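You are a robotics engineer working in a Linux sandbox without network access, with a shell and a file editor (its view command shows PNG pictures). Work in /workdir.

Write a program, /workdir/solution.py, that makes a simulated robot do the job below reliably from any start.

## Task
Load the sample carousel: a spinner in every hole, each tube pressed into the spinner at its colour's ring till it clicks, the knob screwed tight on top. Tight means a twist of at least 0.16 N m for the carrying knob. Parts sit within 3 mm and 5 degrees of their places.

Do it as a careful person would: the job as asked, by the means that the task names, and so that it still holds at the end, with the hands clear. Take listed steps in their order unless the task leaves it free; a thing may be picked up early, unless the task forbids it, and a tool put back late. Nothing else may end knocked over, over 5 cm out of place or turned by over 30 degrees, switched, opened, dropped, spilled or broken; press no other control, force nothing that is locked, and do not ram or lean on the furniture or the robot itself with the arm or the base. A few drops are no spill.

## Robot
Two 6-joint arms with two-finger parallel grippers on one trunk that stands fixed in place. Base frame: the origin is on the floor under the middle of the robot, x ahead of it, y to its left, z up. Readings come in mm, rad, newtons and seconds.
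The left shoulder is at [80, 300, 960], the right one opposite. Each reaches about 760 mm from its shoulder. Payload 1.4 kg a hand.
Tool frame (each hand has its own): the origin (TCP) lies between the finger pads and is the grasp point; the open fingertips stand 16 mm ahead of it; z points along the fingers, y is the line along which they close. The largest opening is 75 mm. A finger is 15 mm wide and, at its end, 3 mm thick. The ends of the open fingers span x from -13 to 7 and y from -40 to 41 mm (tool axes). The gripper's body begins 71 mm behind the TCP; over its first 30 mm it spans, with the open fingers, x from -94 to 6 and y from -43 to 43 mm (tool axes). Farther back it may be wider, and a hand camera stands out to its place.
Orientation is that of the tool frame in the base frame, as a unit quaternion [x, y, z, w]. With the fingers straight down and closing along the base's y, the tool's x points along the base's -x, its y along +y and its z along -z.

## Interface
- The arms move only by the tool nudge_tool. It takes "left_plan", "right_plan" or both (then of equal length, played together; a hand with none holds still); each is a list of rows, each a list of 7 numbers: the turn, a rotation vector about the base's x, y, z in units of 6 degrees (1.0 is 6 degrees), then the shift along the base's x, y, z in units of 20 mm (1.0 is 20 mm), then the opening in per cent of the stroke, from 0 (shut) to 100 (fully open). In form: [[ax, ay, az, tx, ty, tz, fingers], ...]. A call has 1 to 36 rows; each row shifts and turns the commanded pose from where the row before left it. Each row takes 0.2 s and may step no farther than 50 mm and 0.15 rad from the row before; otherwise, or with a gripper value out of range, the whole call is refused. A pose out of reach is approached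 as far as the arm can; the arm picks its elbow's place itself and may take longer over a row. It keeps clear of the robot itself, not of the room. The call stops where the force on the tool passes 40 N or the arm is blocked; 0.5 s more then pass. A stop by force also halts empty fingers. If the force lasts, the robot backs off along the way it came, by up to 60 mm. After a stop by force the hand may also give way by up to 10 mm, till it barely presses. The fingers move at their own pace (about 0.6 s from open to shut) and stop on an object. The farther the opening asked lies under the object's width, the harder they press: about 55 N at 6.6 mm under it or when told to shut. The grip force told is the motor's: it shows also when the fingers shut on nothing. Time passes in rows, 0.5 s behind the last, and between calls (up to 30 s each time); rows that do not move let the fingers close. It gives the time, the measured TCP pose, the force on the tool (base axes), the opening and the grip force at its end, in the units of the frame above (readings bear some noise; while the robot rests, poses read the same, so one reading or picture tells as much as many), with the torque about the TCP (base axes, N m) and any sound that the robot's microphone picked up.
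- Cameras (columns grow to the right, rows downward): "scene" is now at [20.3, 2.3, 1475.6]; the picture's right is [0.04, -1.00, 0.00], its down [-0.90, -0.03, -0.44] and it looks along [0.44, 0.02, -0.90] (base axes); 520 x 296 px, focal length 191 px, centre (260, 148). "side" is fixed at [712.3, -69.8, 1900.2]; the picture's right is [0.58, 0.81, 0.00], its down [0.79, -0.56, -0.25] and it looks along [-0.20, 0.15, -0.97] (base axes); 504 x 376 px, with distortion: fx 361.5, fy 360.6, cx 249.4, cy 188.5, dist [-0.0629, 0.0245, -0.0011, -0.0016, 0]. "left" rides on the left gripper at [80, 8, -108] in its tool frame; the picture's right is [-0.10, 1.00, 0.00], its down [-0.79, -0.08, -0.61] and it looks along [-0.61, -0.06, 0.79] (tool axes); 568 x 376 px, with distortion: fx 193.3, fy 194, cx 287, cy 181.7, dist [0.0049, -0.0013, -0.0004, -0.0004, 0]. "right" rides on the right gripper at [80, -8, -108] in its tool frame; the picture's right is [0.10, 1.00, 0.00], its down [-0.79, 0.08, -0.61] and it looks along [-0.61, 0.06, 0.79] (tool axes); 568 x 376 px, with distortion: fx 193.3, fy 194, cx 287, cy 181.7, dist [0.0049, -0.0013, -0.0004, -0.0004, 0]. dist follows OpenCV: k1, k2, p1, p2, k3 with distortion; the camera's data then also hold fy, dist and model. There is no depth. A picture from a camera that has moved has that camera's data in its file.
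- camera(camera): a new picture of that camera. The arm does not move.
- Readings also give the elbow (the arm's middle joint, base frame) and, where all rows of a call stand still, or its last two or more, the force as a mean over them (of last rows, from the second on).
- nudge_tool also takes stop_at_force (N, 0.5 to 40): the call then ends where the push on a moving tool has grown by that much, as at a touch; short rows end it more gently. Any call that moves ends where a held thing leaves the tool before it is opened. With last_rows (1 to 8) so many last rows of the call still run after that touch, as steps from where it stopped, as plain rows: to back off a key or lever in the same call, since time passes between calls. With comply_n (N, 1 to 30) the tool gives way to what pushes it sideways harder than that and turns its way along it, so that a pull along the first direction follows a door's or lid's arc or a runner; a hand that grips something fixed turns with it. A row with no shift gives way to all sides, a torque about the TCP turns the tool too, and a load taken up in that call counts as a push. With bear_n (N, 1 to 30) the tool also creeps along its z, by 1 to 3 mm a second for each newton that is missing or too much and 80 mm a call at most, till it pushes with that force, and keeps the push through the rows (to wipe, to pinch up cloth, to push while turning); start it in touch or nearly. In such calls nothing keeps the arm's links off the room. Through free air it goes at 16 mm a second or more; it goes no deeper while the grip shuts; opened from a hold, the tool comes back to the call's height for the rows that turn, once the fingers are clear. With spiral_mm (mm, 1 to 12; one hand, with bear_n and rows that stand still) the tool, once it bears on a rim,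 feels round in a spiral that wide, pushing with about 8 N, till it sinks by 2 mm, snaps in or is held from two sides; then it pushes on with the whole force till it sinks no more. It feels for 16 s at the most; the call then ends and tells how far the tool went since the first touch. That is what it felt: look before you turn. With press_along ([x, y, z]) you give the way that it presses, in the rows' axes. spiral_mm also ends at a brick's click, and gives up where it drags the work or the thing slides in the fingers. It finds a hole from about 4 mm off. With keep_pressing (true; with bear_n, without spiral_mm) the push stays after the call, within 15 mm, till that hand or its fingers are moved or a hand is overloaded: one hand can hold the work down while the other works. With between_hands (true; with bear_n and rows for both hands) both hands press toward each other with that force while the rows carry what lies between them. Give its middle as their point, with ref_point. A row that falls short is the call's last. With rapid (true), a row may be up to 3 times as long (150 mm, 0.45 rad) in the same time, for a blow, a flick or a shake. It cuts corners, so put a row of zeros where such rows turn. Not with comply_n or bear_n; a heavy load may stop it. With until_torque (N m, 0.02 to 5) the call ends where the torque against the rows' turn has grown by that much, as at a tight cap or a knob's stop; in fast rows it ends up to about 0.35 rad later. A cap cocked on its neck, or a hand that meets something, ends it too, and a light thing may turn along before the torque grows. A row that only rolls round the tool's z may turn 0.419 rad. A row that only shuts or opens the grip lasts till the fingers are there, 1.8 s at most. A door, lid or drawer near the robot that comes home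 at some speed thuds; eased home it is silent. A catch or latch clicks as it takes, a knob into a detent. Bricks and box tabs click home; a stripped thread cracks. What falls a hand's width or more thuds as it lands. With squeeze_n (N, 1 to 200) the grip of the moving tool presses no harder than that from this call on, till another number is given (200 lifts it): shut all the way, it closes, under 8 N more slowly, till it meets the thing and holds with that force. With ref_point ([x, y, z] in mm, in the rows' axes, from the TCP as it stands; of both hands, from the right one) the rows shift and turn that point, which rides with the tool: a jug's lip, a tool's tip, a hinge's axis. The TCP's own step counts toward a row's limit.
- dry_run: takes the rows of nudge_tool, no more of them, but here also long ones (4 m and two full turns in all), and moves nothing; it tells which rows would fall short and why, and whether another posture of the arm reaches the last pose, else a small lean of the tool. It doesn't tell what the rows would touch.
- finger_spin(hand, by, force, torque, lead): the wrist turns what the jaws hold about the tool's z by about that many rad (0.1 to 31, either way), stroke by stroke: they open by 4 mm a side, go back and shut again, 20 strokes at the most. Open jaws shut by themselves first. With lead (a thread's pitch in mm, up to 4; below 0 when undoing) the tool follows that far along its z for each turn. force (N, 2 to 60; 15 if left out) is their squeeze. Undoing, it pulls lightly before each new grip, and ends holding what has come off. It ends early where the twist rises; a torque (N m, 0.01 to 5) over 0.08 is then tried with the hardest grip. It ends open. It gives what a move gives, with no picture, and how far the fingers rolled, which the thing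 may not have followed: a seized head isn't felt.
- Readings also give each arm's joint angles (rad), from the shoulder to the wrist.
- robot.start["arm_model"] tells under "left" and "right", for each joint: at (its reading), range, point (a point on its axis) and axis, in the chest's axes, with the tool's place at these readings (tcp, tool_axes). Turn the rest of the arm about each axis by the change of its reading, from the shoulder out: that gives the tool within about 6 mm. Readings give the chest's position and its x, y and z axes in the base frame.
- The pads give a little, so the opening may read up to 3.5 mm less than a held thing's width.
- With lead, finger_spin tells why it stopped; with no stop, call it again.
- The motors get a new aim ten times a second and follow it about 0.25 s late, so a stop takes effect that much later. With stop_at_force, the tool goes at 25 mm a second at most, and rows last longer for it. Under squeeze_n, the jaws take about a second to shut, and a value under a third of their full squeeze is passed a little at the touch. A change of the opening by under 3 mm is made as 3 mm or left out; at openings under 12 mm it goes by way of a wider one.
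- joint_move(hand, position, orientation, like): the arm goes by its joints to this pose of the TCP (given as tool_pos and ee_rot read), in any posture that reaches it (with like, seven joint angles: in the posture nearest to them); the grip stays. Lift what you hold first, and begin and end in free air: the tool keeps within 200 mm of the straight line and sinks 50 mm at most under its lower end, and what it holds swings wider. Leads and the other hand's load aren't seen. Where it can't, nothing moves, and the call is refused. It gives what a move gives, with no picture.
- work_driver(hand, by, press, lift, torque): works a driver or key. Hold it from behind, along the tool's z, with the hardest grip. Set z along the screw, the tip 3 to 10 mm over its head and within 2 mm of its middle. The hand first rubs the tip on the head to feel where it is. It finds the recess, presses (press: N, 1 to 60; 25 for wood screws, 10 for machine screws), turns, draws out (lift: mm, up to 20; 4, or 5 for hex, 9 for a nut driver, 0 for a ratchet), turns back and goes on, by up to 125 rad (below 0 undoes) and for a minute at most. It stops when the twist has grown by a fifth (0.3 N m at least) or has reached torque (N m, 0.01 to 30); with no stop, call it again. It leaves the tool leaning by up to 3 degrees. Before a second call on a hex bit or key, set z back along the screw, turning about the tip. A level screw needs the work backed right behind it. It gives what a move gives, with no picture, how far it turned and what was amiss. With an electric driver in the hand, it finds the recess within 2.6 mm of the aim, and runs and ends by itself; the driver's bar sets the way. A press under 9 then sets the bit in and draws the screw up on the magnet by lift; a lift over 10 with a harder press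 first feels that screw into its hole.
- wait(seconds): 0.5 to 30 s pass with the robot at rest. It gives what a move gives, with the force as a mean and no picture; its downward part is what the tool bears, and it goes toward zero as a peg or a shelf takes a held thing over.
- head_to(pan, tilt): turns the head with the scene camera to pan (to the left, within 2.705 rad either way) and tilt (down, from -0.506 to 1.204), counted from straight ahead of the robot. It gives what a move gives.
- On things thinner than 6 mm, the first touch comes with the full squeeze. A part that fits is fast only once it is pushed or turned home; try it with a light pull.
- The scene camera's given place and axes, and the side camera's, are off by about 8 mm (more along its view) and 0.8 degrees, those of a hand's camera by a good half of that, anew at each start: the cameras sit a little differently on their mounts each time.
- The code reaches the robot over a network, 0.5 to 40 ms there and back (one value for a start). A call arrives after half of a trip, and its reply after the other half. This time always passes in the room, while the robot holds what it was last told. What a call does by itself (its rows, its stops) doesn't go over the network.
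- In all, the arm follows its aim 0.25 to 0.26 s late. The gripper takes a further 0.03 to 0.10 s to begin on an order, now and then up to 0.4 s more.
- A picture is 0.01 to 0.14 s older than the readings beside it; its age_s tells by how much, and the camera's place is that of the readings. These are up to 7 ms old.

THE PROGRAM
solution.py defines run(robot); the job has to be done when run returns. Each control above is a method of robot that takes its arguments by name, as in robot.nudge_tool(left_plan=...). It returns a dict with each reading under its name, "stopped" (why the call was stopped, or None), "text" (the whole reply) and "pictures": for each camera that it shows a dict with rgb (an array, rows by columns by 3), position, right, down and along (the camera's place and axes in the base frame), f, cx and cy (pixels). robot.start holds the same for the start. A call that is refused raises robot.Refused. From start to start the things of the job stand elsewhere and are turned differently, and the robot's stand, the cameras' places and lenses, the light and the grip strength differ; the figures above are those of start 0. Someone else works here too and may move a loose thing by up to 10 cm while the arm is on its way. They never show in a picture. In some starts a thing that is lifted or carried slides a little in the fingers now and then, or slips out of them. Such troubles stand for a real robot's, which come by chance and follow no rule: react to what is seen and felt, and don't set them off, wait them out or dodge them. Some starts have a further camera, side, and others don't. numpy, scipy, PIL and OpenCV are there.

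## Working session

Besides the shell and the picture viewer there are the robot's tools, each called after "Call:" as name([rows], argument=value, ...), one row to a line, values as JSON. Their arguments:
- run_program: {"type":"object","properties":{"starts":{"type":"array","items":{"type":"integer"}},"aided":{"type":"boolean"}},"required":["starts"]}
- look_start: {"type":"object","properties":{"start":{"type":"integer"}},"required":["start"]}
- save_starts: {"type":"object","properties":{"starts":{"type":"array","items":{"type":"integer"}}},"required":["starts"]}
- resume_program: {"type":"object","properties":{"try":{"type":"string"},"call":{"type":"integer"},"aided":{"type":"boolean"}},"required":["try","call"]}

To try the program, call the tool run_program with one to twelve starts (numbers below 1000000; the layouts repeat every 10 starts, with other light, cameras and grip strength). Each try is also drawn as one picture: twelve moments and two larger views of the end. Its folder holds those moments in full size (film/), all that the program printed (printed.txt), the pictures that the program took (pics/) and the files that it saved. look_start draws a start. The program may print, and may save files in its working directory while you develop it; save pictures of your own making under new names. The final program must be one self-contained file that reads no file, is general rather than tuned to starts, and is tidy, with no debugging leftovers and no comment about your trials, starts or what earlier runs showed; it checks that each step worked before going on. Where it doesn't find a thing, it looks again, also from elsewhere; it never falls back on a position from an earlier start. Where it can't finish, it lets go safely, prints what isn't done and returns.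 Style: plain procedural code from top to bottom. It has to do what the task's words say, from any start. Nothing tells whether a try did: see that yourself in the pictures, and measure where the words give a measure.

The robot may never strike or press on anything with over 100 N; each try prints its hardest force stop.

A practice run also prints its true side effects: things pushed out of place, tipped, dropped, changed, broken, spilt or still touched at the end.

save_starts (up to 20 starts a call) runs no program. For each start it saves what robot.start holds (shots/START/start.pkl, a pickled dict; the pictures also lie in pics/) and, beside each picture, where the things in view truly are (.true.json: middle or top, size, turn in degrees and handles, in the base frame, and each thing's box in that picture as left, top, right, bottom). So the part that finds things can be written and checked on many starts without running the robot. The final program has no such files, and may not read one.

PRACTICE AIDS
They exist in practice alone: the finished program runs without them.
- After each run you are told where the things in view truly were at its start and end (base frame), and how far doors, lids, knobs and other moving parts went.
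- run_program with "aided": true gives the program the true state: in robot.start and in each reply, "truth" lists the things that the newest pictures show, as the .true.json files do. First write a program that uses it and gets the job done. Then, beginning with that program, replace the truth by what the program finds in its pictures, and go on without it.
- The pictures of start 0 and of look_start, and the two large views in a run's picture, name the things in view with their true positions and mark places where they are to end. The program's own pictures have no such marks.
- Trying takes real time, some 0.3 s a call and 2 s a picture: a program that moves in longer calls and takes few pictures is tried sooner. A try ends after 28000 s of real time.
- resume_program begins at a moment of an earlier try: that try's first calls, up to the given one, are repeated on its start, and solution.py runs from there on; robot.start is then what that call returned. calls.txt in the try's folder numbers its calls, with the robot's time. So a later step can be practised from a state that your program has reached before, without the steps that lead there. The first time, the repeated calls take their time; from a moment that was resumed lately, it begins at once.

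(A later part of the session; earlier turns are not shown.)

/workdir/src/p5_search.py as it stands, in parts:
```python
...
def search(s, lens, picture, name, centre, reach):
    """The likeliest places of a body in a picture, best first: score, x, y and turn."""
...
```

```bash
cd /workdir; cat > t20.py <<'E'
import re,sys,glob,numpy as np
for d in sorted(glob.glob('runs/%03d_start*'%int(sys.argv[1]))):
    if sys.argv[2:] and d.split('start')[1] not in sys.argv[2:]: continue
    print(d);cur=None;out=[]
    def flush():
        if cur: print('  ',cur,'n=%d'%len(out),' > '.join('%.1f %.1f %.1f'%(v[0],v[2],v[4]) for v in (out[:2]+out[-1:])))
    for l in open(d+'/log.txt'):
        if 'PLAN' in l: flush();cur=l.split('PLAN')[1].split('cost')[0]+l.split('tilt')[1][:3]+' '+l.split(' ')[0];out=[]
        m=re.search(r'in hand \[(.*?)\]',l)
        if m: out.append(list(map(float,m.group(1).split())))
    flush()
E
python t20.py 20
```

```text
runs/020_start20
    spinner 8 to 3 left  60 [34 n=4 0.2 0.5 -2.3 > 0.2 0.5 -2.5 > 1.1 0.3 -1.6
    spinner 7 to 4 left  57 [66 n=6 -0.0 0.6 -2.3 > -0.6 0.6 -2.9 > -1.1 0.5 -1.5
    spinner 6 to 2 left  48 [105 n=5 -0.5 -0.1 0.1 > 0.3 0.2 -2.0 > 0.1 0.1 -1.6
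    spinner 5 to 5 left  69 [137 n=1 0.4 0.5 -1.8 > 0.4 0.5 -1.8
runs/020_start21
    spinner 8 to 3 left  69 [34 n=5 0.7 0.7 -2.0 > 0.7 0.6 -1.3 > 1.2 0.6 -0.5
    spinner 7 to 4 left  63 [68 n=1 0.3 0.5 -1.7 > 0.3 0.5 -1.7
runs/020_start23
    spinner 5 to 3 left  48 [34 n=4 -0.2 0.2 -1.1 > -0.5 0.2 -1.0 > 0.1 0.1 -1.2
    spinner 6 to 4 left  51 [62 n=6 0.4 0.3 -2.0 > -0.1 0.4 -2.6 > -1.0 0.6 -1.5
    spinner 1 to 2 left  48 [98 n=4 1.6 0.0 -1.5 > 0.3 0.3 -1.7 > -0.2 0.3 -0.7
    spinner 7 to 5 left  57 [128 n=5 0.9 0.4 -1.7 > -0.4 0.6 -2.8 > -1.3 0.6 -2.7
    spinner 2 to 1 left  48 [164 n=4 1.5 0.1 -1.3 > 0.1 0.3 -1.6 > -0.4 0.2 -0.8
    spinner 3 to 6 left  48 [195 n=5 1.7 0.5 -1.1 > 0.3 0.8 -1.4 > -0.8 0.8 -0.5
    spinner 8 to 0 left  51 [230 n=4 0.7 1.1 -2.0 > -0.8 1.4 -2.1 > -1.3 1.3 -1.6
    spinner 4 to 7 left  51 [259 n=4 0.1 0.4 -2.5 > -1.3 0.5 -2.8 > -2.3 0.5 -2.3
    green tube to 3 left  69 [289 n=0 
    green tube to 3 left  72 [295 n=6 -0.3 0.8 -0.9 > -1.6 0.2 4.6 > -0.4 0.2 5.0
    white tube to 4 right  69 [341 n=0 
    white tube to 4 right  69 [355 n=0 
    white tube to 4 right  69 [360 n=0 
    white tube to 4 right  69 [364 n=0 
runs/020_start26
    spinner 5 to 4 right  69 [34 n=5 1.4 1.5 -1.3 > 1.1 1.6 -2.0 > 1.2 1.4 -1.6
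    spinner 6 to 3 left  69 [67 n=1 0.5 0.6 -1.4 > 0.5 0.6 -1.4
runs/020_start28
    spinner 8 to 3 left  60 [36 n=4 0.6 0.5 -1.6 > 1.1 0.5 -1.5 > 1.3 0.4 -0.9
    spinner 7 to 4 left  54 [64 n=4 -0.1 -0.5 -0.3 > -0.8 -0.6 0.3 > -0.5 -1.0 0.6
    spinner 6 to 2 left  48 [93 n=4 0.8 0.8 -1.5 > -0.1 0.9 -1.9 > -0.5 0.9 -1.6
    spinner 5 to 5 left  63 [122 n=5 0.5 0.6 -1.4 > -0.5 0.6 -1.9 > -0.8 0.6 -2.3
    spinner 4 to 1 left  48 [157 n=4 1.0 0.3 -2.3 > -0.6 0.5 -2.5 > -1.1 0.5 -2.1
    spinner 3 to 6 left  48 [185 n=5 1.0 0.1 -2.1 > -0.3 0.2 -2.6 > -1.4 0.2 -2.3
    spinner 2 to 0 left  48 [222 n=4 0.7 0.2 -1.9 > -1.2 0.5 -2.4 > -1.6 0.4 -1.9
    spinner 1 to 7 left  51 [247 n=4 -1.0 0.8 -3.8 > -2.7 1.0 -4.4 > -3.0 1.0 -4.3
    green tube to 3 right  81 [277 n=6 0.8 0.5 2.0 > 0.6 0.2 0.6 > 1.4 0.7 1.5
    white tube to 4 right  78 [334 n=0 
    white tube to 4 right  78 [355 n=0 
    white tube to 4 right  78 [359 n=6 -2.7 3.8 -0.5 > 0.2 7.0 1.5 > 1.2 7.4 2.2
    yellow tube to 2 left  54 [410 n=9 0.2 0.6 2.0 > 1.0 0.5 0.8 > 1.3 0.6 0.2
    purple tube to 5 right  63 [478 n=6 0.1 -0.1 -0.3 > 0.4 -0.3 0.1 > 1.0 0.0 0.6
    blue tube to 1 right  69 [531 n=5 1.0 0.3 3.0 > 3.0 1.0 2.1 > 3.2 1.3 2.5
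    orange tube to 6 right  54 [580 n=10 1.0 0.3 1.9 > 0.7 0.4 1.3 > 1.5 0.3 1.6
    red tube to 0 right  57 [648 n=10 0.9 1.2 1.4 > 2.2 1.3 0.7 > 2.6 0.7 0.7
    black tube to 7 right  51 [720 n=6 1.0 0.7 2.0 > 1.7 0.8 0.3 > 2.0 0.5 0.5
    knob to None left  51 [770 n=5 -0.7 -0.2 0.8 > -0.3 -3.2 -1.4 > -0.6 -3.3 -2.2
runs/020_start29
    spinner 5 to 3 left  39 [48 n=4 -1.2 0.7 -1.3 > -0.4 0.6 -2.0 > -0.8 0.6 -1.2
    spinner 6 to 4 left  42 [78 n=0 
```

```bash
cd /workdir; ls; wc -l src/*.py; cat src/p1_base.py src/p2_model.py
```

```text
an1.py
an2.py
an3.py
an4.py
ba0.py
ba1.pkl
ba1.py
build.py
dev.py
e1.py
e2.py
e3.py
e4.py
ed.py
explore_lib.py
fitfinger.py
guard.pkl
kin.py
mock.py
pics
runs
shots
solution.py
src
src_bak1
start0
sub.py
t1.py
t10.py
t11.py
t12.py
t13.py
t14.py
t15.py
t16.py
t17.py
t18.py
t19.py
t2.py
t20.py
t3.py
t4.py
t5.py
t6.py
t7.py
t8.py
t9.py
tools.py
v
vis0.py
x1.py
x2.py
x3.py
x4.py
x5.py
x6.py
x7.py
x8.py
   55 src/devhooks.py
  218 src/p1_base.py
  182 src/p2_model.py
  374 src/p3_vision.py
  235 src/p4_motion.py
   83 src/p5_search.py
  240 src/p6_look.py
  371 src/p7_handle.py
   90 src/p8_knob.py
   73 src/p9_run.py
 1921 total
"""Load the sample carousel: spinners, then tubes, then the carrying knob.

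The parts' shapes are known; their places, the arms' reading errors and the hand cameras'
mounts are estimated together by fitting the shapes' edges to the pictures. Lengths are in
mm and angles in rad.
"""
from copy import copy
from types import SimpleNamespace

import cv2
import numpy as np
from scipy.optimize import linear_sum_assignment
from scipy.spatial import ConvexHull
from scipy.spatial.transform import Rotation

DEG = np.pi / 180
UP = np.array([0.0, 0.0, 1.0])
HANDS = ("left", "right")
JOINTS = [0, 1, 3, 4, 5, 6]
OPEN = 75.0

# ---------------------------------------------------------------- shapes

BENCH_Z = 740.0
PLATE_Z, POST_Z, STUD_Z = 136.0, 188.0, 198.0
HOLE_CIRCLE = 72.0
SPINNER_LEN, STEM_LEN = 74.0, 52.0
TUBE_LEN, COLLAR_FOOT, COLLAR_TOP = 181.0, 141.0, 157.0
KNOB_LEN = 30.0
RACK_FLOOR = 6.0

BENCH, WALL, GRIPPER = (135, 160, 178), (175, 178, 172), (48, 48, 48)
PLATE, BLACK = (195, 200, 208), (12, 12, 14)
COLOURS = {"red": (170, 40, 38), "blue": (42, 75, 150), "yellow": (215, 180, 50),
           "green": (55, 120, 58), "white": (215, 215, 210), "purple": (100, 55, 135),
           "orange": (215, 110, 45), "black": (42, 42, 42)}
HOLES = [HOLE_CIRCLE * np.array([np.cos(k * np.pi / 4), -np.sin(k * np.pi / 4)]) for k in range(8)]
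SLOTS = [np.array([x, y]) for y in (-26.5, 26.5) for x in (-75.0, -25.0, 25.0, 75.0)]


def cylinder(z0, z1, radius, side, top=None, at=(0, 0), trust=1.0):
    """An upright cylinder; trust is the weight of its edges in a fit."""
    return np.array([*at, z0, z1, radius, *side, *(top or side), trust], float)


CYLINDERS = {
    "carousel": [cylinder(0, 6, 100, (125, 135, 140), (140, 142, 140), trust=0),
                 cylinder(6, POST_Z, 26, BLACK, trust=0),
                 cylinder(POST_Z, STUD_Z, 4, (150, 150, 145), trust=0.5),
                 cylinder(PLATE_Z - 12, PLATE_Z, 104, (175, 180, 190), PLATE)]
    + [cylinder(PLATE_Z, PLATE_Z + 0.02, 20, c, at=h) for c, h in zip(COLOURS.values(), HOLES)]
    + [cylinder(PLATE_Z, PLATE_Z + 0.04, 12, (160, 165, 170), at=h, trust=0) for h in HOLES],
    "spinner rack": [cylinder(45, 45.02, 9.5, (60, 42, 22), at=p, trust=0) for p in SLOTS],
    "tube rack": [cylinder(60, 60.02, 3.2, (120, 125, 122), at=p, trust=0) for p in SLOTS],
    "spinner": [cylinder(0, STEM_LEN, 8.7, (72, 95, 40)),
                cylinder(STEM_LEN, 59, 12.3, (55, 65, 40)),
                cylinder(59, 69, 12.0, (30, 30, 32)),
                cylinder(69, SPINNER_LEN, 12.5, (135, 142, 128), (152, 158, 145)),
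                cylinder(SPINNER_LEN, SPINNER_LEN + 0.02, 4, (95, 100, 92))],
    "knob": [cylinder(0, 15, 10.8, (25, 25, 27)), cylinder(15, 27.5, 17.5, (28, 28, 30)),
             cylinder(27.5, KNOB_LEN, 15.5, (32, 32, 33))],
}
for name, colour in COLOURS.items():
    CYLINDERS[name + " tube"] = [cylinder(COLLAR_FOOT, COLLAR_TOP, 6, colour),
                                 cylinder(172, 178, 3.2, colour), cylinder(178, TUBE_LEN, 4, colour)]
GLASS_RADIUS = 2.5

# Lower end, upper end and radius of the cylinders that enclose each body.
CYLINDERS_FOR_CLEARANCE = {
    "carousel": [(0, 7, 101), (0, POST_Z, 26), (POST_Z, STUD_Z, 4), (PLATE_Z - 12, PLATE_Z, 104)],
    "spinner": [(0, STEM_LEN, 8.7), (STEM_LEN, SPINNER_LEN, 12.5)],
    "knob": [(0, 15, 11), (15, KNOB_LEN, 18)],
    **{name + " tube": [(0, TUBE_LEN, 4), (COLLAR_FOOT, COLLAR_TOP, 6)] for name in COLOURS}}

# Half length, half width, height, side colour and top colour of each rack's block.
BLOCKS = {"spinner rack": (100, 50, 45, (98, 68, 36), (128, 90, 48)),
          "tube rack": (95, 46, 60, (160, 162, 157), (192, 195, 188))}

# A finger's corners: tool x, distance outside its pad, tool z.
FINGER = np.array([(x, t * side, z) for x, t, z in (
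    (7, 2.7, 14.5), (-6, 2.7, 14.5), (7, 21, -46), (7, 23, -62), (-90, 21, -52), (-90, 23, -62))
    for side in (0, 1)], float)
# The edges of a finger that its hand's camera sees: two ends and the side that is open.
FINGER_OUTLINE = [((-5.6, -0.07, 14.24), (-41, 1.58, -26), (0, -1, 0)),
                  ((7, 2.71, 14.24), (7, 6.31, -6), (0, 1, 0)),
                  ((7, 6.88, -11), (7, 21.39, -46), (0, 1, 0)),
                  ((-5.6, -0.07, 14.24), (7, 0, 14.24), (0, 0, 1))]

# Balls (x, y, z, radius, in the tool frame) that fill a finger and the rest of the hand.
FINGER_BALLS = np.array([
    (5, 1.5, 13.5, 2), (4.5, 2, 6, 2.5), (4, 3, -2, 3), (3.5, 3.5, -10, 3.5), (2, 5, -19, 5),
    (0, 7.5, -30, 7), (-2, 10, -42, 10), (-3, 11, -58, 12), (-4, 1.5, 13.5, 2), (-12, 2.5, 3, 3.5),
    (-23, 4, -10, 5), (-18, 6, -24, 6), (-37, 7, -26, 8), (-24, 10, -44, 11), (-54, 10, -42, 11),
    (-79, 11, -56, 13)])
BODY_BALLS = np.array(
    [(x, y, -78, 22) for x in (-15, -44, -72) for y in (-24, 24)]
    + [(x, y, -74, 14) for x in (-6, -81) for y in (-34, 0, 34)]
    + [(-44, 0, -110, 34), (-44, 0, -140, 36), (-44, 0, -170, 42)]
    + [(x, 0, -119, 7) for x in (0, 20, 40, 58)], float)
CAMERA_BALL = np.array([88.0, 8.0, -119.0, 21.0])


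# ---------------------------------------------------------------- geometry

def turn(vector):
    """The rotation matrices of rotation vectors."""
    vector = np.asarray(vector, float)
    return Rotation.from_rotvec(vector.reshape(-1, 3)).as_matrix().reshape(*vector.shape, 3)


def turn_between(a, b):
    """The rotation vectors, in the base frame, that take the axes a to the axes b."""
    return Rotation.from_matrix(b @ np.swapaxes(a, -1, -2)).as_rotvec()


def apply(matrix, vector):
    return (matrix @ np.asarray(vector, float)[..., None])[..., 0]


def nearest_rotation(matrix):
    u, _, v = np.linalg.svd(np.asarray(matrix, float))
    return u @ v


def length_of(vector):
    return np.linalg.norm(vector, axis=-1)


def unit(vector):
    return vector / (length_of(vector)[..., None] + 1e-12)


def wrap(angle):
    return (angle + np.pi) % (2 * np.pi) - np.pi


def bearing(vector):
    return np.arctan2(vector[..., 1], vector[..., 0])


def level(azimuth):
    return np.stack([np.cos(azimuth), np.sin(azimuth), np.zeros_like(azimuth)], -1)


def combinations(*values):
    return [grid.ravel() for grid in np.meshgrid(*values, indexing="ij")]


def tool_axes(azimuth, tilt, roll=0.0):
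    """Fingers tilted from straight down toward azimuth; without roll they close along a level line."""
    return (turn(np.multiply.outer(azimuth, UP)) @ turn(np.multiply.outer(tilt, [0, -1, 0]))
            @ np.diag([-1.0, 1.0, -1.0]) @ turn(np.multiply.outer(roll, UP)))


def spins(axes, point):
    """Twists (columns) of unit turns about axes (rows) through a point or points."""
    return np.hstack([axes, np.cross(point, axes)]).T


def shifts(axes):
    return np.hstack([np.zeros_like(axes), axes]).T


# ---------------------------------------------------------------- arms

UPPER_ARM, FOREARM, WRIST_LINK, STRAIGHT_ELBOW = 264.0, 252.25, 74.0, 0.2402
WRIST_CENTRE = np.array([-44.0, 0.0, -166.4])


def read_arm(start, hand):
    model = start["arm_model"][hand]
    chest = np.array(start["chest axes"], float).T
    origin = np.array(start["chest position"], float)
    low, high = np.array(model["range"], float)[JOINTS].T
    low[2] = STRAIGHT_ELBOW + 0.2
    return SimpleNamespace(
        home=np.array(model["at"], float)[JOINTS], low=low, high=high,
        points=np.array(model["point"], float)[JOINTS] @ chest.T + origin,
        axes=unit(np.array(model["axis"], float)[JOINTS] @ chest.T),
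        tcp=chest @ model["tcp"] + origin,
        frame=nearest_rotation(chest @ np.array(model["tool_axes"], float).T))


def forward(arm, q):
    """The TCP, the tool's axes, and each joint's axis and point at joint angles q."""
    steps = turn(arm.axes * (q - arm.home)[..., None])
    rot, shift = np.eye(3), np.zeros(3)
    axes, points = np.empty((*q.shape, 3)), np.empty((*q.shape, 3))
    for j in range(6):
        axes[..., j, :], points[..., j, :] = rot @ arm.axes[j], rot @ arm.points[j] + shift
        rot = rot @ steps[..., j, :, :]
        shift = points[..., j, :] - rot @ arm.points[j]
    return rot @ arm.tcp + shift, rot @ arm.frame, axes, points


def inverse(arm, tcp, rot):
    """The joint angles for tool poses; the elbow is straight where a pose is out of reach."""
    wrist = tcp + rot @ WRIST_CENTRE - arm.points[0]
    shoulder, side = arm.points[1] - arm.points[0], np.sign(arm.axes[0, 2])
    swing = bearing(wrist)
    local = turn(np.multiply.outer(-swing, UP)) @ rot
    x, z = local[..., 0], local[..., 2]
    pitch = np.arctan2(z[..., 0], z[..., 2]) % (2 * np.pi)
    plain = np.stack([np.cos(pitch), 0 * pitch, -np.sin(pitch)], -1)
    roll = np.arctan2((x * np.cross(z, plain)).sum(-1), (x * plain).sum(-1))
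    out = length_of(wrist[..., :2]) - length_of(shoulder[:2]) - WRIST_LINK * np.sin(pitch)
    rise = wrist[..., 2] - shoulder[2] - WRIST_LINK * np.cos(pitch)
    bend = np.arccos(np.clip((out ** 2 + rise ** 2 - UPPER_ARM ** 2 - FOREARM ** 2)
                             / (2 * UPPER_ARM * FOREARM), -1, 1))
    lean = np.arctan2(out, rise) - np.arctan2(FOREARM * np.sin(bend), UPPER_ARM + FOREARM * np.cos(bend))
    elbow = bend + STRAIGHT_ELBOW
    return np.stack([side * swing, lean, elbow, pitch - lean - elbow,
                     np.pi / 2 - side * np.arcsin(z[..., 1]), side * roll], -1)


def room_of(arm, q):
    """How far the joint that is nearest to an end of its range is from it."""
    return np.minimum(q - arm.low, arm.high - q).min(-1)


# ---------------------------------------------------------------- the estimate

# One arm's unknowns, with their prior spread.
ARM_PRIOR = {"base": [4, 4, 4], "zero": np.array([1, 1, 1, 1.5, 1.5, 2.5]) * DEG,
             "sag": np.array([0.5, 0.5, 0.5]) * DEG, "play": np.full(6, 0.1 * DEG),
             "wander": np.array([0.07, 0.1, 0.1, 0.15, 0.15, 0.25]) * DEG,
             "tip": [2, 2, 2], "mount turn": np.full(3, 0.4 * DEG), "mount shift": [3, 3, 6],
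             "zoom": [0.008]}
STANDS = ("carousel", "spinner rack", "tube rack")
SPINNERS = [f"spinner {k + 1}" for k in range(8)]
TUBES = [name + " tube" for name in COLOURS]
PARTS = SPINNERS + TUBES + ["knob"]
# How far a joint's command runs ahead of it while it moves down, and up, its range.
LAG = np.array([[-0.45, -1.75, -1.1, -1.4, -0.95, -0.95], [0.45, 1.25, 1.0, 1.2, 0.95, 0.95]]) * DEG
# How the shoulder's share of that grows with each 400 mm of reach beyond the first.
LAG_GROWTH = np.array([[0, -1.6, 0, 0, 0, 0], [0, 0.85, 0, 0, 0, 0]]) * DEG


def new_state(robot):
    start = robot.start
    s = SimpleNamespace(robot=robot, now=start, arms={}, index={}, found=set(), parts={}, walls=[],
                        heard=[], doubted=set(), head=np.array(start["pictures"]["scene"]["position"], float))
    prior = {(hand, key): spread for hand in HANDS for key, spread in ARM_PRIOR.items()}
    prior["bench"] = [10]
    prior.update({name: [1, 1, 0.01] for name in STANDS})
    prior.update({name: [1, 1, 1, 0.01, 0.01] for name in PARTS})
    spreads = []
    for key, spread in prior.items():
        s.index[key] = np.arange(len(spread)) + len(spreads)
        spreads += list(spread)
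    s.x, s.cov = np.zeros(len(spreads)), np.diag(np.square(spreads))
    s.x[s.index["bench"]] = BENCH_Z
    for hand in HANDS:
        arm = s.arms[hand] = read_arm(start, hand)
        arm.q = np.array(start[hand + "_joint angles"], float)[JOINTS]
        arm.aim, arm.aim_known, arm.way, arm.lag = arm.q.copy(), False, np.zeros(6), LAG.copy()
        arm.opening = arm.order = min(start[hand + "_opening"], OPEN)
        tcp, rot = forward(arm, arm.q)[:2]
        picture = start["pictures"][hand]
        arm.half_view = np.array(picture["rgb"].shape[1::-1]) / 2 / picture["f"]
        arm.eye = rot.T @ (picture["position"] - tcp)
        arm.eye_axes = rot.T @ nearest_rotation([picture[k] for k in ("right", "down", "along")]).T
    return s


def reset(s, key, values, spreads):
    """Forget what was known of some unknowns and give them a new mean and spread."""
    i = s.index[key]
    s.x[i] = values
    s.cov[i, :] = s.cov[:, i] = 0
    s.cov[i, i] = np.square(spreads)


def loosen(s, key, spreads):
    i = s.index[key]
    s.cov[i, i] += np.square(spreads)


def way_at(arm, q):
    """On which side of its backlash each joint lies (-1 to 1) once it has moved on to q."""
    return np.clip(arm.way + (q - arm.q) / (0.15 * DEG), -1, 1)


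def take_readings(s, reply):
    """Keep a reply's readings; the error of a joint that has moved is less well known."""
    s.now = reply
    s.heard.append(str(reply.get("heard", "")))
    for hand, arm in s.arms.items():
        q = np.array(reply[hand + "_joint angles"], float)[JOINTS]
        step = q - arm.q
        arm.way, arm.q, arm.opening = way_at(arm, q), q, reply[hand + "_opening"]
        keep = np.exp(-np.abs(step) / (12 * DEG) - np.abs(step).max() / (40 * DEG) - 0.04 * (step != 0))
        i = s.index[hand, "wander"]
        s.x[i] *= keep
        s.cov[i, :] *= keep[:, None]
        s.cov[:, i] *= keep
        s.cov[i, i] += (1 - keep ** 2) * ARM_PRIOR["wander"] ** 2


def true_tool(s, hand, q=None):
    """Where the tool truly is at joint readings q: TCP, axes, joint axes, joint points, levers.

    The levers say how far the hand's weight hangs out from the shoulder, elbow and wrist.
    """
    arm = s.arms[hand]
    q = arm.q if q is None else q
    x = lambda key: s.x[s.index[hand, key]]
    tcp, _, axes, points = forward(arm, q)
    lever = -np.cross(axes, tcp[..., None, :] - points)[..., 1:4, 2] / [400, 400, 200]
    true = q + x("zero") + x("wander") - x("play") * way_at(arm, q)
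    true[..., 1:4] += x("sag") * lever
    tcp, rot, axes, points = forward(arm, true)
    return tcp + rot @ x("tip") + x("base"), rot, axes, points + x("base"), lever


def joints_for(s, hand, tcp, rot):
    """The joint readings at which the tool truly has these poses."""
    arm = s.arms[hand]
    q = inverse(arm, tcp, rot)
    for _ in range(3):
        read, read_axes = forward(arm, q)[:2]
        true, true_axes = true_tool(s, hand, q)[:2]
        q = inverse(arm, read + tcp - true, rot @ np.swapaxes(true_axes, -1, -2) @ read_axes)
    return q


def pose(s, name, known=None):
    """A body's origin, its axes, and its twist per unit of each unknown."""
    if known is not None and name in known:
        return known[name]
    twist = np.zeros((6, len(s.x)))
    if name in HANDS:
        origin, rot, axes, points, lever = true_tool(s, name)
        joints = spins(axes, points)
        for key, columns in (("base", shifts(np.eye(3))), ("zero", joints), ("wander", joints),
                             ("play", -joints * s.arms[name].way), ("sag", joints[:, 1:4] * lever),
                             ("tip", shifts(rot.T))):
            twist[:, s.index[name, key]] = columns
    elif name == "bench":
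        origin, rot = UP * s.x[s.index["bench"]], np.eye(3)
        twist[5, s.index["bench"]] = 1
    elif name in STANDS:
        x, y, yaw = s.x[s.index[name]]
        origin, rot = np.array([x, y, s.x[s.index["bench"][0]]]), turn(yaw * UP)
        twist[5, s.index["bench"]] = 1
        twist[:, s.index[name]] = np.hstack([shifts(np.eye(3)[:2]), spins(UP[None], origin)])
    else:
        part, x = s.parts[name], s.x[s.index[name]]
        origin, rot, twist = pose(s, part.on, known)
        seat = rot @ part.axes
        pivot = origin + rot @ part.at + seat @ x[:3]
        rot = turn(seat[:, :2] @ x[3:]) @ seat
        origin = pivot - part.pivot * rot[:, 2]
        twist = twist.copy()
        twist[:, s.index[name]] = np.hstack([shifts(seat.T), spins(seat.T[:2], pivot)])
    if known is not None:
        known[name] = origin, rot, twist
    return origin, rot, twist


def seat_part(s, name, on, at, spreads, pivot=0.0, axes=np.eye(3), slot=None):
    """Say that a part rests on a body, with the point `pivot` up its axis at `at` there."""
    s.parts[name] = SimpleNamespace(on=on, at=np.array(at, float), axes=axes, pivot=pivot, slot=slot)
    reset(s, name, 0, spreads)


def point_on(s, name, height=0.0, at=(0, 0)):
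    origin, rot, _ = pose(s, name)
    return origin + rot @ [*at, height]


def kind_of(name):
    return "spinner" if name in SPINNERS else name


def root_of(s, name):
    """The stand or hand that carries a body; a loose part is its own root."""
    while name in s.parts and s.parts[name].on != "bench":
        name = s.parts[name].on
    return name


def bodies(s):
    """The stands that have been found, and the parts whose places are known."""
    return s.found | {name for name in s.parts if root_of(s, name) in (*s.found, *HANDS, *s.parts)}


def carried_by(s, root):
    """A body, if it has been found, with all the parts that it carries."""
    return [name for name in sorted(bodies(s)) if root_of(s, name) == root]


def other(hand):
    return HANDS[1 - HANDS.index(hand)]


def copy_of(s):
    """A copy of the state whose estimate can be changed freely."""
    return SimpleNamespace(**{**vars(s), "x": s.x.copy(), "cov": s.cov.copy(), "found": set(s.found),
                              "parts": dict(s.parts), "arms": {hand: copy(arm) for hand, arm in s.arms.items()}})
```

```bash
cd /workdir; cat src/p3_vision.py
```

```text
# ---------------------------------------------------------------- cameras

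def lens_of(picture):
    return SimpleNamespace(
        at=np.array(picture["position"], float),
        axes=nearest_rotation([picture[k] for k in ("right", "down", "along")]).T,
        focal=np.array([picture["f"], picture.get("fy", picture["f"])], float),
        centre=np.array([picture["cx"], picture["cy"]], float),
        dist=np.array(picture.get("dist", np.zeros(5)), float),
        size=np.array(picture["rgb"].shape[1::-1]))


def hand_lens(s, hand, picture, known=None):
    """A hand's camera where it truly is, with its twist per unit of each unknown."""
    arm, lens = s.arms[hand], lens_of(picture)
    x = lambda key: s.x[s.index[hand, key]]
    tcp, rot, twist = pose(s, hand, known)
    seat = rot @ arm.eye_axes
    lens.at = tcp + rot @ arm.eye + seat @ x("mount shift")
    lens.axes = seat @ turn(x("mount turn"))
    lens.focal *= 1 + x("zoom")
    lens.twist = twist.copy()
    lens.twist[:, s.index[hand, "mount shift"]] = shifts(seat.T)
    lens.twist[:, s.index[hand, "mount turn"]] = spins(seat.T, lens.at)
    return lens


def project(lens, points):
    c = (points - lens.at) @ lens.axes
    depth = np.maximum(c[..., 2], 1.0)
    x, y = c[..., 0] / depth, c[..., 1] / depth
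    k1, k2, p1, p2 = lens.dist[:4]
    x, y = np.clip(x, -2.5, 2.5), np.clip(y, -2.5, 2.5)
    r = x * x + y * y
    grow = 1 + k1 * r + k2 * r * r
    bent = np.stack([x * grow + 2 * p1 * x * y + p2 * (r + 2 * x * x),
                     y * grow + p1 * (r + 2 * y * y) + 2 * p2 * x * y], -1)
    return np.where(c[..., 2:] > 1, bent * lens.focal + lens.centre, -999.0)


def in_picture(lens, pixels, margin=3):
    return ((pixels >= margin) & (pixels <= lens.size - 1 - margin)).all(-1)


def sample(image, pixels):
    """The image at a 2-D array of pixel positions."""
    return cv2.remap(image, pixels.astype(np.float32), None, cv2.INTER_LINEAR,
                     borderMode=cv2.BORDER_REPLICATE)


# ---------------------------------------------------------------- drawing the estimate

def box_corners(low, high):
    return np.array([(x, y, z) for x in (low[0], high[0]) for y in (low[1], high[1])
                     for z in (low[2], high[2])], float)


def faces_of(corners):
    return np.unique(ConvexHull(corners).equations.round(4), axis=0)


FINGER_FACES = faces_of(FINGER) - [0, 0, 0, 1.0]
PALM_FACES = [faces_of(box_corners((-94, -45, -90), (7, 45, -55))),
              faces_of(box_corners((-76, -31, -250), (-12, 31, -90)))]


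def moved_faces(faces, origin, rot):
    normals = faces[:, :3] @ rot.T
    return np.column_stack([normals, faces[:, 3] - normals @ origin])


def draw_scene(s, known, names=None, hands=HANDS):
    """Bodies (by default all that have been found) as cylinders and convex solids in the base frame."""
    rows, owners, solids = [], [], []
    for name in sorted(bodies(s)) if names is None else names:
        origin, rot, _ = pose(s, name, known)
        shape = np.array(CYLINDERS[kind_of(name)])
        rows.append(np.column_stack([origin + shape[:, :3] @ rot.T, np.tile(rot[:, 2], (len(shape), 1)),
                                     shape[:, 3] - shape[:, 2], shape[:, 4:]]))
        owners += [name] * len(shape)
        if name in BLOCKS:
            length, width, height, side, top = BLOCKS[name]
            faces = np.column_stack([np.vstack([np.eye(3), -np.eye(3)]),
                                     [-length, -width, -height, -length, -width, 0]])
            solids.append((moved_faces(faces, origin, rot), side, top))
    for hand in hands:
        origin, rot, _ = pose(s, hand, known)
        for sign in (1, -1):
            pad = origin + rot[:, 1] * sign * s.arms[hand].opening / 2
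            solids.append((moved_faces(FINGER_FACES, pad, rot * [1, sign, 1]), GRIPPER, GRIPPER))
        solids += [(moved_faces(faces, origin, rot), GRIPPER, GRIPPER) for faces in PALM_FACES]
    rows = np.vstack(rows) if rows else np.zeros((0, 15))
    return SimpleNamespace(foot=rows[:, :3], axis=rows[:, 3:6], length=rows[:, 6], radius=rows[:, 7],
                           side=rows[:, 8:11], top=rows[:, 11:14], trust=rows[:, 14],
                           owners=np.array(owners), solids=solids)


def cast(scene, eye, targets):
    """Distance to, and colour of, the first thing on each ray from the eye toward a target."""
    rays = unit(targets - eye)
    depth = np.full(len(rays), np.inf)
    colour = np.where(rays[:, 2:] < -0.2, BENCH, WALL).astype(float)
    with np.errstate(divide="ignore", invalid="ignore"):
        if len(scene.foot):
            middle = scene.foot + scene.axis * scene.length[:, None] / 2 - eye
            bound = (middle ** 2).sum(1) - scene.radius ** 2 - scene.length ** 2 / 4
            ray, k = np.nonzero(rays @ middle.T >= np.sqrt(np.maximum(bound, 0)) - 1e9 * (bound < 0))
            off = eye - scene.foot
            height = (off * scene.axis).sum(1)
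            across = off - height[:, None] * scene.axis
            along = (rays[ray] * scene.axis[k]).sum(1)
            a, b = 1 - along ** 2, (rays[ray] * across[k]).sum(1)
            root = np.sqrt(b * b - a * ((across ** 2).sum(1) - scene.radius ** 2)[k])
            low, high = -height[k] / along, (scene.length - height)[k] / along
            wall, cap = (-b - root) / a, np.minimum(low, high)
            enter = np.maximum(wall, cap)
            hit = np.nonzero((enter > 0) & (enter <= np.minimum((root - b) / a, np.maximum(low, high))))[0]
            hit = hit[np.argsort(-enter[hit])]
            depth[ray[hit]] = enter[hit]
            colour[ray[hit]] = np.where((cap > wall)[hit, None], scene.top[k[hit]], scene.side[k[hit]])
        for faces, side, top in scene.solids:
            slope = rays @ faces[:, :3].T
            reach = -(faces[:, :3] @ eye + faces[:, 3]) / slope
            entries = np.where(slope < 0, reach, -np.inf)
            enter = entries.max(1)
            hit = (enter > 0) & (enter < np.where(slope > 0, reach, np.inf).min(1)) & (enter < depth)
            depth[hit] = enter[hit]
            colour[hit] = np.where(faces[entries[hit].argmax(1), 2:3] > 0.9, top, side)
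    return depth, colour


def line_points(lens, a, b, spacing):
    count = int(np.linalg.norm(b - a) * lens.focal[0] / np.linalg.norm((a + b) / 2 - lens.at) / spacing)
    count = min(max(count, 2), 40)
    return a + (b - a) * ((np.arange(count) + 0.5) / count)[:, None], np.tile(unit(b - a), (count, 1))


def outline(s, scene, lens, names, known, spacing=2.5):
    """Points on the bodies' visible edges, each with the colour step expected across it."""
    pieces = []
    for k in np.nonzero(np.isin(scene.owners, names) & (scene.trust > 0))[0]:
        foot, axis, length, radius = scene.foot[k], scene.axis[k], scene.length[k], scene.radius[k]
        off = lens.at - foot
        toward = off - (off @ axis) * axis
        distance = np.linalg.norm(toward)
        toward, beside = toward / distance, np.cross(axis, toward / distance)
        count = int(np.clip(2 * np.pi * radius * lens.focal[0] / np.linalg.norm(off) / spacing, 8, 120))
        angle = (np.arange(count)[:, None] + 0.5) * 2 * np.pi / count
        ring = foot + radius * (np.cos(angle) * toward + np.sin(angle) * beside)
        tangents = np.cos(angle) * beside - np.sin(angle) * toward
        lines = [(ring + length * axis, tangents)]
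        if length > 1:
            lines.append((ring, tangents))
            near = min(radius / distance, 1)
            for sign in (1, -1):
                a = foot + radius * (near * toward + sign * np.sqrt(1 - near ** 2) * beside)
                lines.append(line_points(lens, a, a + length * axis, spacing))
        pieces += [(*line, scene.owners[k], scene.trust[k]) for line in lines]
    for name in set(names) & set(BLOCKS):
        origin, rot, _ = pose(s, name, known)
        length, width, height = BLOCKS[name][:3]
        corners = origin + box_corners((-length, -width, 0), (length, width, height)) @ rot.T
        pieces += [(*line_points(lens, corners[a], corners[b], 1.5 * spacing), name, 1.0)
                   for a, b in ((0, 1), (2, 3), (4, 5), (6, 7), (1, 3), (5, 7), (1, 5), (3, 7))]
    if not pieces:
        return None
    points, tangents = (np.vstack([piece[k] for piece in pieces]) for k in (0, 1))
    owners, trust = (np.concatenate([[piece[k]] * len(piece[0]) for piece in pieces]) for k in (2, 3))
    keep = in_picture(lens, project(lens, points))
    points, tangents, owners, trust = points[keep], tangents[keep], owners[keep], trust[keep]
    distance = np.linalg.norm(points - lens.at, axis=1)
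    across = unit(np.cross(points - lens.at, tangents))
    pixel = across * (distance / lens.focal[0])[:, None]
    steps = np.array([-1.2, -0.1, 0, 0.1, 1.2])[:, None, None]
    depth, colour = cast(scene, lens.at, (points + steps * pixel).reshape(-1, 3))
    depth, colour = depth.reshape(5, -1), colour.reshape(5, -1, 3)
    contrast = colour[3] - colour[1]
    size = np.linalg.norm(contrast, axis=1)
    veiled = ((colour == GRIPPER).all(2) & (depth < distance)).any(0)
    keep = ((depth[2] > distance - 0.7) & ~veiled & (size > 25)
            & (((colour[4] - colour[0]) * contrast).sum(1) > 0.5 * size ** 2))
    return SimpleNamespace(points=points[keep], across=across[keep], tangents=tangents[keep],
                           contrast=contrast[keep], owners=owners[keep], trust=trust[keep])


def finger_outline(s, hand, lens, known):
    origin, rot, _ = pose(s, hand, known)
    points, tangents, across = [], [], []
    for sign in (1, -1):
        frame = rot * [1, sign, 1]
        pad = origin + frame[:, 1] * s.arms[hand].opening / 2
        for a, b, out in FINGER_OUTLINE:
            p, t = line_points(lens, pad + frame @ a, pad + frame @ b, 2.0)
            side = unit(np.cross(p - lens.at, t))
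            points.append(p)
            tangents.append(t)
            across.append(side * np.sign(side @ frame @ out)[:, None])
    points = np.vstack(points)
    return SimpleNamespace(points=points, across=np.vstack(across), tangents=np.vstack(tangents),
                           contrast=np.full(points.shape, 55.0), owners=np.array([hand] * len(points)),
                           trust=np.ones(len(points)))


def joined(*groups):
    groups = [vars(g) for g in groups if g is not None and len(g.points)]
    if groups:
        return SimpleNamespace(**{key: np.concatenate([g[key] for g in groups]) for key in groups[0]})


# ---------------------------------------------------------------- fitting edges

def linearise(lens, edges):
    """Add each edge point's pixel, its normal there, and its shift per unit twist and zoom."""
    p = edges.points
    edges.pixels = project(lens, p)
    slope = np.stack([project(lens, p + 0.01 * e) - edges.pixels for e in np.eye(3)], -1) / 0.01
    along = unit(np.einsum("nij,nj->ni", slope, edges.tangents))
    normal = np.column_stack([-along[:, 1], along[:, 0]])
    edges.normals = normal * np.sign(np.einsum("ni,nij,nj->n", normal, slope, edges.across))[:, None]
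    pull = np.einsum("ni,nij->nj", edges.normals, slope)
    edges.rows = np.column_stack([np.cross(p, pull), pull,
                                  ((edges.pixels - lens.centre) * edges.normals).sum(1)])


def best_shift(image, edges, chosen, reach):
    """The shift of the picture, within reach pixels, that lays the chosen edges on it best."""
    chosen = chosen[::max(1, len(chosen) // 150)]
    stride = 1 if reach < 8 else 1.5
    steps = np.arange(-reach, reach + 0.1, stride)
    grid = np.stack(np.meshgrid(steps, steps), -1).reshape(-1, 2)
    at, normals = edges.pixels[chosen] + grid[:, None], edges.normals[chosen]
    contrast = edges.contrast[chosen]
    step = ((sample(image, at + 1.2 * normals) - sample(image, at - 1.2 * normals)) * contrast).sum(2)
    score = np.clip(step / (contrast ** 2).sum(1), -0.2, 0.5).mean(1)
    return grid[np.argmax(score * (1 - 0.15 * (grid ** 2).sum(1) / reach ** 2))]


def find_edges(image, edges, guess, reach):
    """How far along its normal each edge truly lies, and how clearly it shows (0 to 1)."""
    steps = np.arange(-reach - 0.75, reach + 0.76, 0.5)
    at = edges.pixels[:, None] + (guess[:, None] + steps)[..., None] * edges.normals[:, None]
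    profile = np.einsum("nkc,nc->nk", sample(image, at), unit(edges.contrast))
    slope, steps = (profile[:, 3:] - profile[:, :-3]) / 1.5, steps[:-3] + 0.75
    best = np.argmax(slope * (1 - 0.4 * (steps / reach) ** 2), 1)
    row, k = np.arange(len(best)), np.clip(best, 1, len(steps) - 2)
    before, peak, after = slope[row, k - 1], slope[row, k], slope[row, k + 1]
    fine = np.clip((before - after) / np.minimum(before - 2 * peak + after, -1e-6), -2, 2) / 4
    clear = (k == best) & (peak > 3) & (peak > 0.06 * np.linalg.norm(edges.contrast, axis=1))
    return guess + steps[k] + fine, clear * np.minimum(peak / 20, 1)


EDGE_NOISE = 1.0


def body_maps(s, hand, lens, names, known):
    """For each body, its twist against the camera, and the zoom, per unit of each unknown."""
    zoom = np.zeros(len(s.x))
    zoom[s.index[hand, "zoom"]] = 1
    return {name: np.vstack([pose(s, name, known)[2] - lens.twist, zoom]) for name in names}


def solve_edges(s, mean, firmness, maps, edges, offsets, weights, scales):
    """Move the estimate so that the edges meet their measured offsets, ignoring strays."""
    groups = {name: np.nonzero(edges.owners == name)[0] for name in maps}
    rest, step = offsets - edges.guess, np.zeros(len(s.x))
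    for scale in scales:
        weight = weights / (1 + (rest / scale) ** 2) ** 2 / EDGE_NOISE ** 2
        information, pull = firmness.copy(), firmness @ (mean - s.x)
        for name, i in groups.items():
            weighted = edges.rows[i].T * weight[i]
            information += maps[name].T @ (weighted @ edges.rows[i]) @ maps[name]
            pull += maps[name].T @ (weighted @ offsets[i])
        step = np.linalg.solve(information, pull)
        for name, i in groups.items():
            rest[i] = offsets[i] - edges.rows[i] @ (maps[name] @ step)
    s.x = s.x + step
    return information, rest


def fit_picture(s, hand, picture, names):
    """Refine the estimate by one hand picture.

    Returns, for each body, the share of its expected edges that were found, and their number.
    """
    image = cv2.GaussianBlur(picture["rgb"].astype(np.float32), (0, 0), 0.6)
    mean, firmness = s.x.copy(), np.linalg.inv(s.cov)
    information, cov, result = firmness, s.cov, {}
    for stage, reach in enumerate((3.0, 3.0, 2.0, 1.5)):
        known = {}
        lens = hand_lens(s, hand, picture, known)
        edges = joined(outline(s, draw_scene(s, known), lens, names, known),
                       finger_outline(s, hand, lens, known) if hand in names else None)
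        if edges is None:
            break
        linearise(lens, edges)
        maps = body_maps(s, hand, lens, sorted(set(edges.owners)), known)
        edges.guess = np.zeros(len(edges.points))
        if stage < 2:
            doubt = np.zeros(len(edges.points))
            for name, m in maps.items():
                rows = edges.rows[edges.owners == name]
                doubt[edges.owners == name] = np.sqrt(((rows @ (m @ cov @ m.T)) * rows).sum(1))
            groups = {name: root_of(s, name) if stage == 0 else name for name in maps}
            groups = np.array([groups[name] for name in edges.owners])
            for group in set(groups):
                i = np.nonzero(groups == group)[0]
                wide = min(3.5 * np.percentile(doubt[i], 80), 24)
                if wide > 2.5 and len(i) >= 12:
                    edges.guess[i] = edges.normals[i] @ best_shift(image, edges, i, np.ceil(wide))
        offsets, clear = find_edges(image, edges, edges.guess, reach)
        information, rest = solve_edges(s, mean, firmness, maps, edges, offsets, clear * edges.trust,
                                        reach * np.array([1, 0.6, 0.45]))
        cov = np.linalg.inv(information)
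        matched = (clear > 0) & (np.abs(rest) < 0.8)
        result = {name: (matched[edges.owners == name].mean(), int((edges.owners == name).sum()))
                  for name in maps}
    s.cov = (cov + cov.T) / 2
    s.shown = (edges, rest, matched) if result else None  #DEV
    return result


def band_evidence(strip, step):
    """How much each place in a strip looks like the middle of a band as wide as the glass (0 to 1)."""
    channels = np.stack([strip.mean(2) / 2.5, (strip[..., 1] + strip[..., 2]) / 2 - strip[..., 0]], -1)
    middle, beside = (cv2.blur(channels, (int(width / step) | 1, 5)) for width in (2 * GLASS_RADIUS, 3))
    left, right = (middle - np.roll(beside, sign * round((GLASS_RADIUS + 1.5) / step), 1) for sign in (1, -1))
    above, below = np.maximum(np.minimum(left, right), 0), np.maximum(np.minimum(-left, -right), 0)
    clutter = cv2.dilate(np.maximum(length_of(left), length_of(right)), np.ones((1, int(6 / step) | 1)))
    teal = above[..., 1]
    return np.hypot(above[..., 0] + below[..., 0], teal) / (clutter + 1.5) * np.minimum(0.6 + teal / 6, 1)


def fit_glass(s, hand, picture, name):
    """Refine the estimate by a tube's glass, a faint teal band; tells how many mm of it were seen."""
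    known, step, reach = {}, 0.25, 20
    lens = hand_lens(s, hand, picture, known)
    origin, rot, _ = pose(s, name, known)
    points = origin + np.outer(np.arange(136) + 2, rot[:, 2])
    across = unit(np.cross(points - lens.at, rot[:, 2]))
    offsets = np.arange(-reach - 8, reach + 8.1, step)
    pixels = project(lens, points[:, None] + offsets[:, None] * across[:, None])
    visible = (in_picture(lens, pixels[:, len(offsets) // 2], 6)
               & (cast(draw_scene(s, known), lens.at, points)[0] > length_of(points - lens.at) - 4))
    if visible.sum() < 25:
        return 0
    evidence = band_evidence(sample(picture["rgb"].astype(np.float32), pixels), step) * visible[:, None]
    edges = SimpleNamespace(points=points[4::8], across=across[4::8], tangents=np.tile(rot[:, 2], (17, 1)),
                            owners=np.array([name] * 17), guess=np.zeros(17))
    linearise(lens, edges)
    scale = (np.diff(pixels[4::8], axis=1)[:, len(offsets) // 2] * edges.normals).sum(1) / step
    maps = body_maps(s, hand, lens, [name], known)
    ends = np.nonzero(visible[4::8])[0][[0, -1]]
    moves = edges.rows[ends] @ maps[name] / scale[ends, None]
    lines = np.column_stack(combinations(*[np.arange(-reach, reach + 0.1, 0.5)] * 2))
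    surprise = (lines @ np.linalg.inv(moves @ s.cov @ moves.T + 0.1 * np.eye(2)) * lines).sum(1)
    share = np.clip((np.arange(17) - ends[0]) / (ends[1] - ends[0]), 0, 1)
    columns = np.round((lines[:, :1] + np.diff(lines) * share - offsets[0]) / step).astype(int)
    evidence = evidence.reshape(17, 8, -1).mean(1)
    best = columns[np.argmax(evidence[np.arange(17), columns].sum(1) - 0.5 * np.log1p(surprise / 2))]
    window = best[:, None] + np.arange(-5, 6)
    near = evidence[np.arange(17)[:, None], window]
    weights = np.maximum(near - 0.6 * near.max(1, keepdims=True), 0) + 1e-9
    found = (weights * offsets[window]).sum(1) / weights.sum(1) * scale
    clear = near.max(1) * (near.max(1) > 0.12)
    edges.guess = offsets[best] * scale
    if clear.sum() > 1.2:
        information, rest = solve_edges(s, s.x.copy(), np.linalg.inv(s.cov), maps, edges, found, 16 * clear,
                                        [1.5, 0.8, 0.6, 0.6])
        s.cov = np.linalg.inv(information)
        s.glass = evidence, offsets, found / scale, clear, rest  #DEV
        return 8 * int(((clear > 0) & (np.abs(rest) < 0.6)).sum())
    return 0
```

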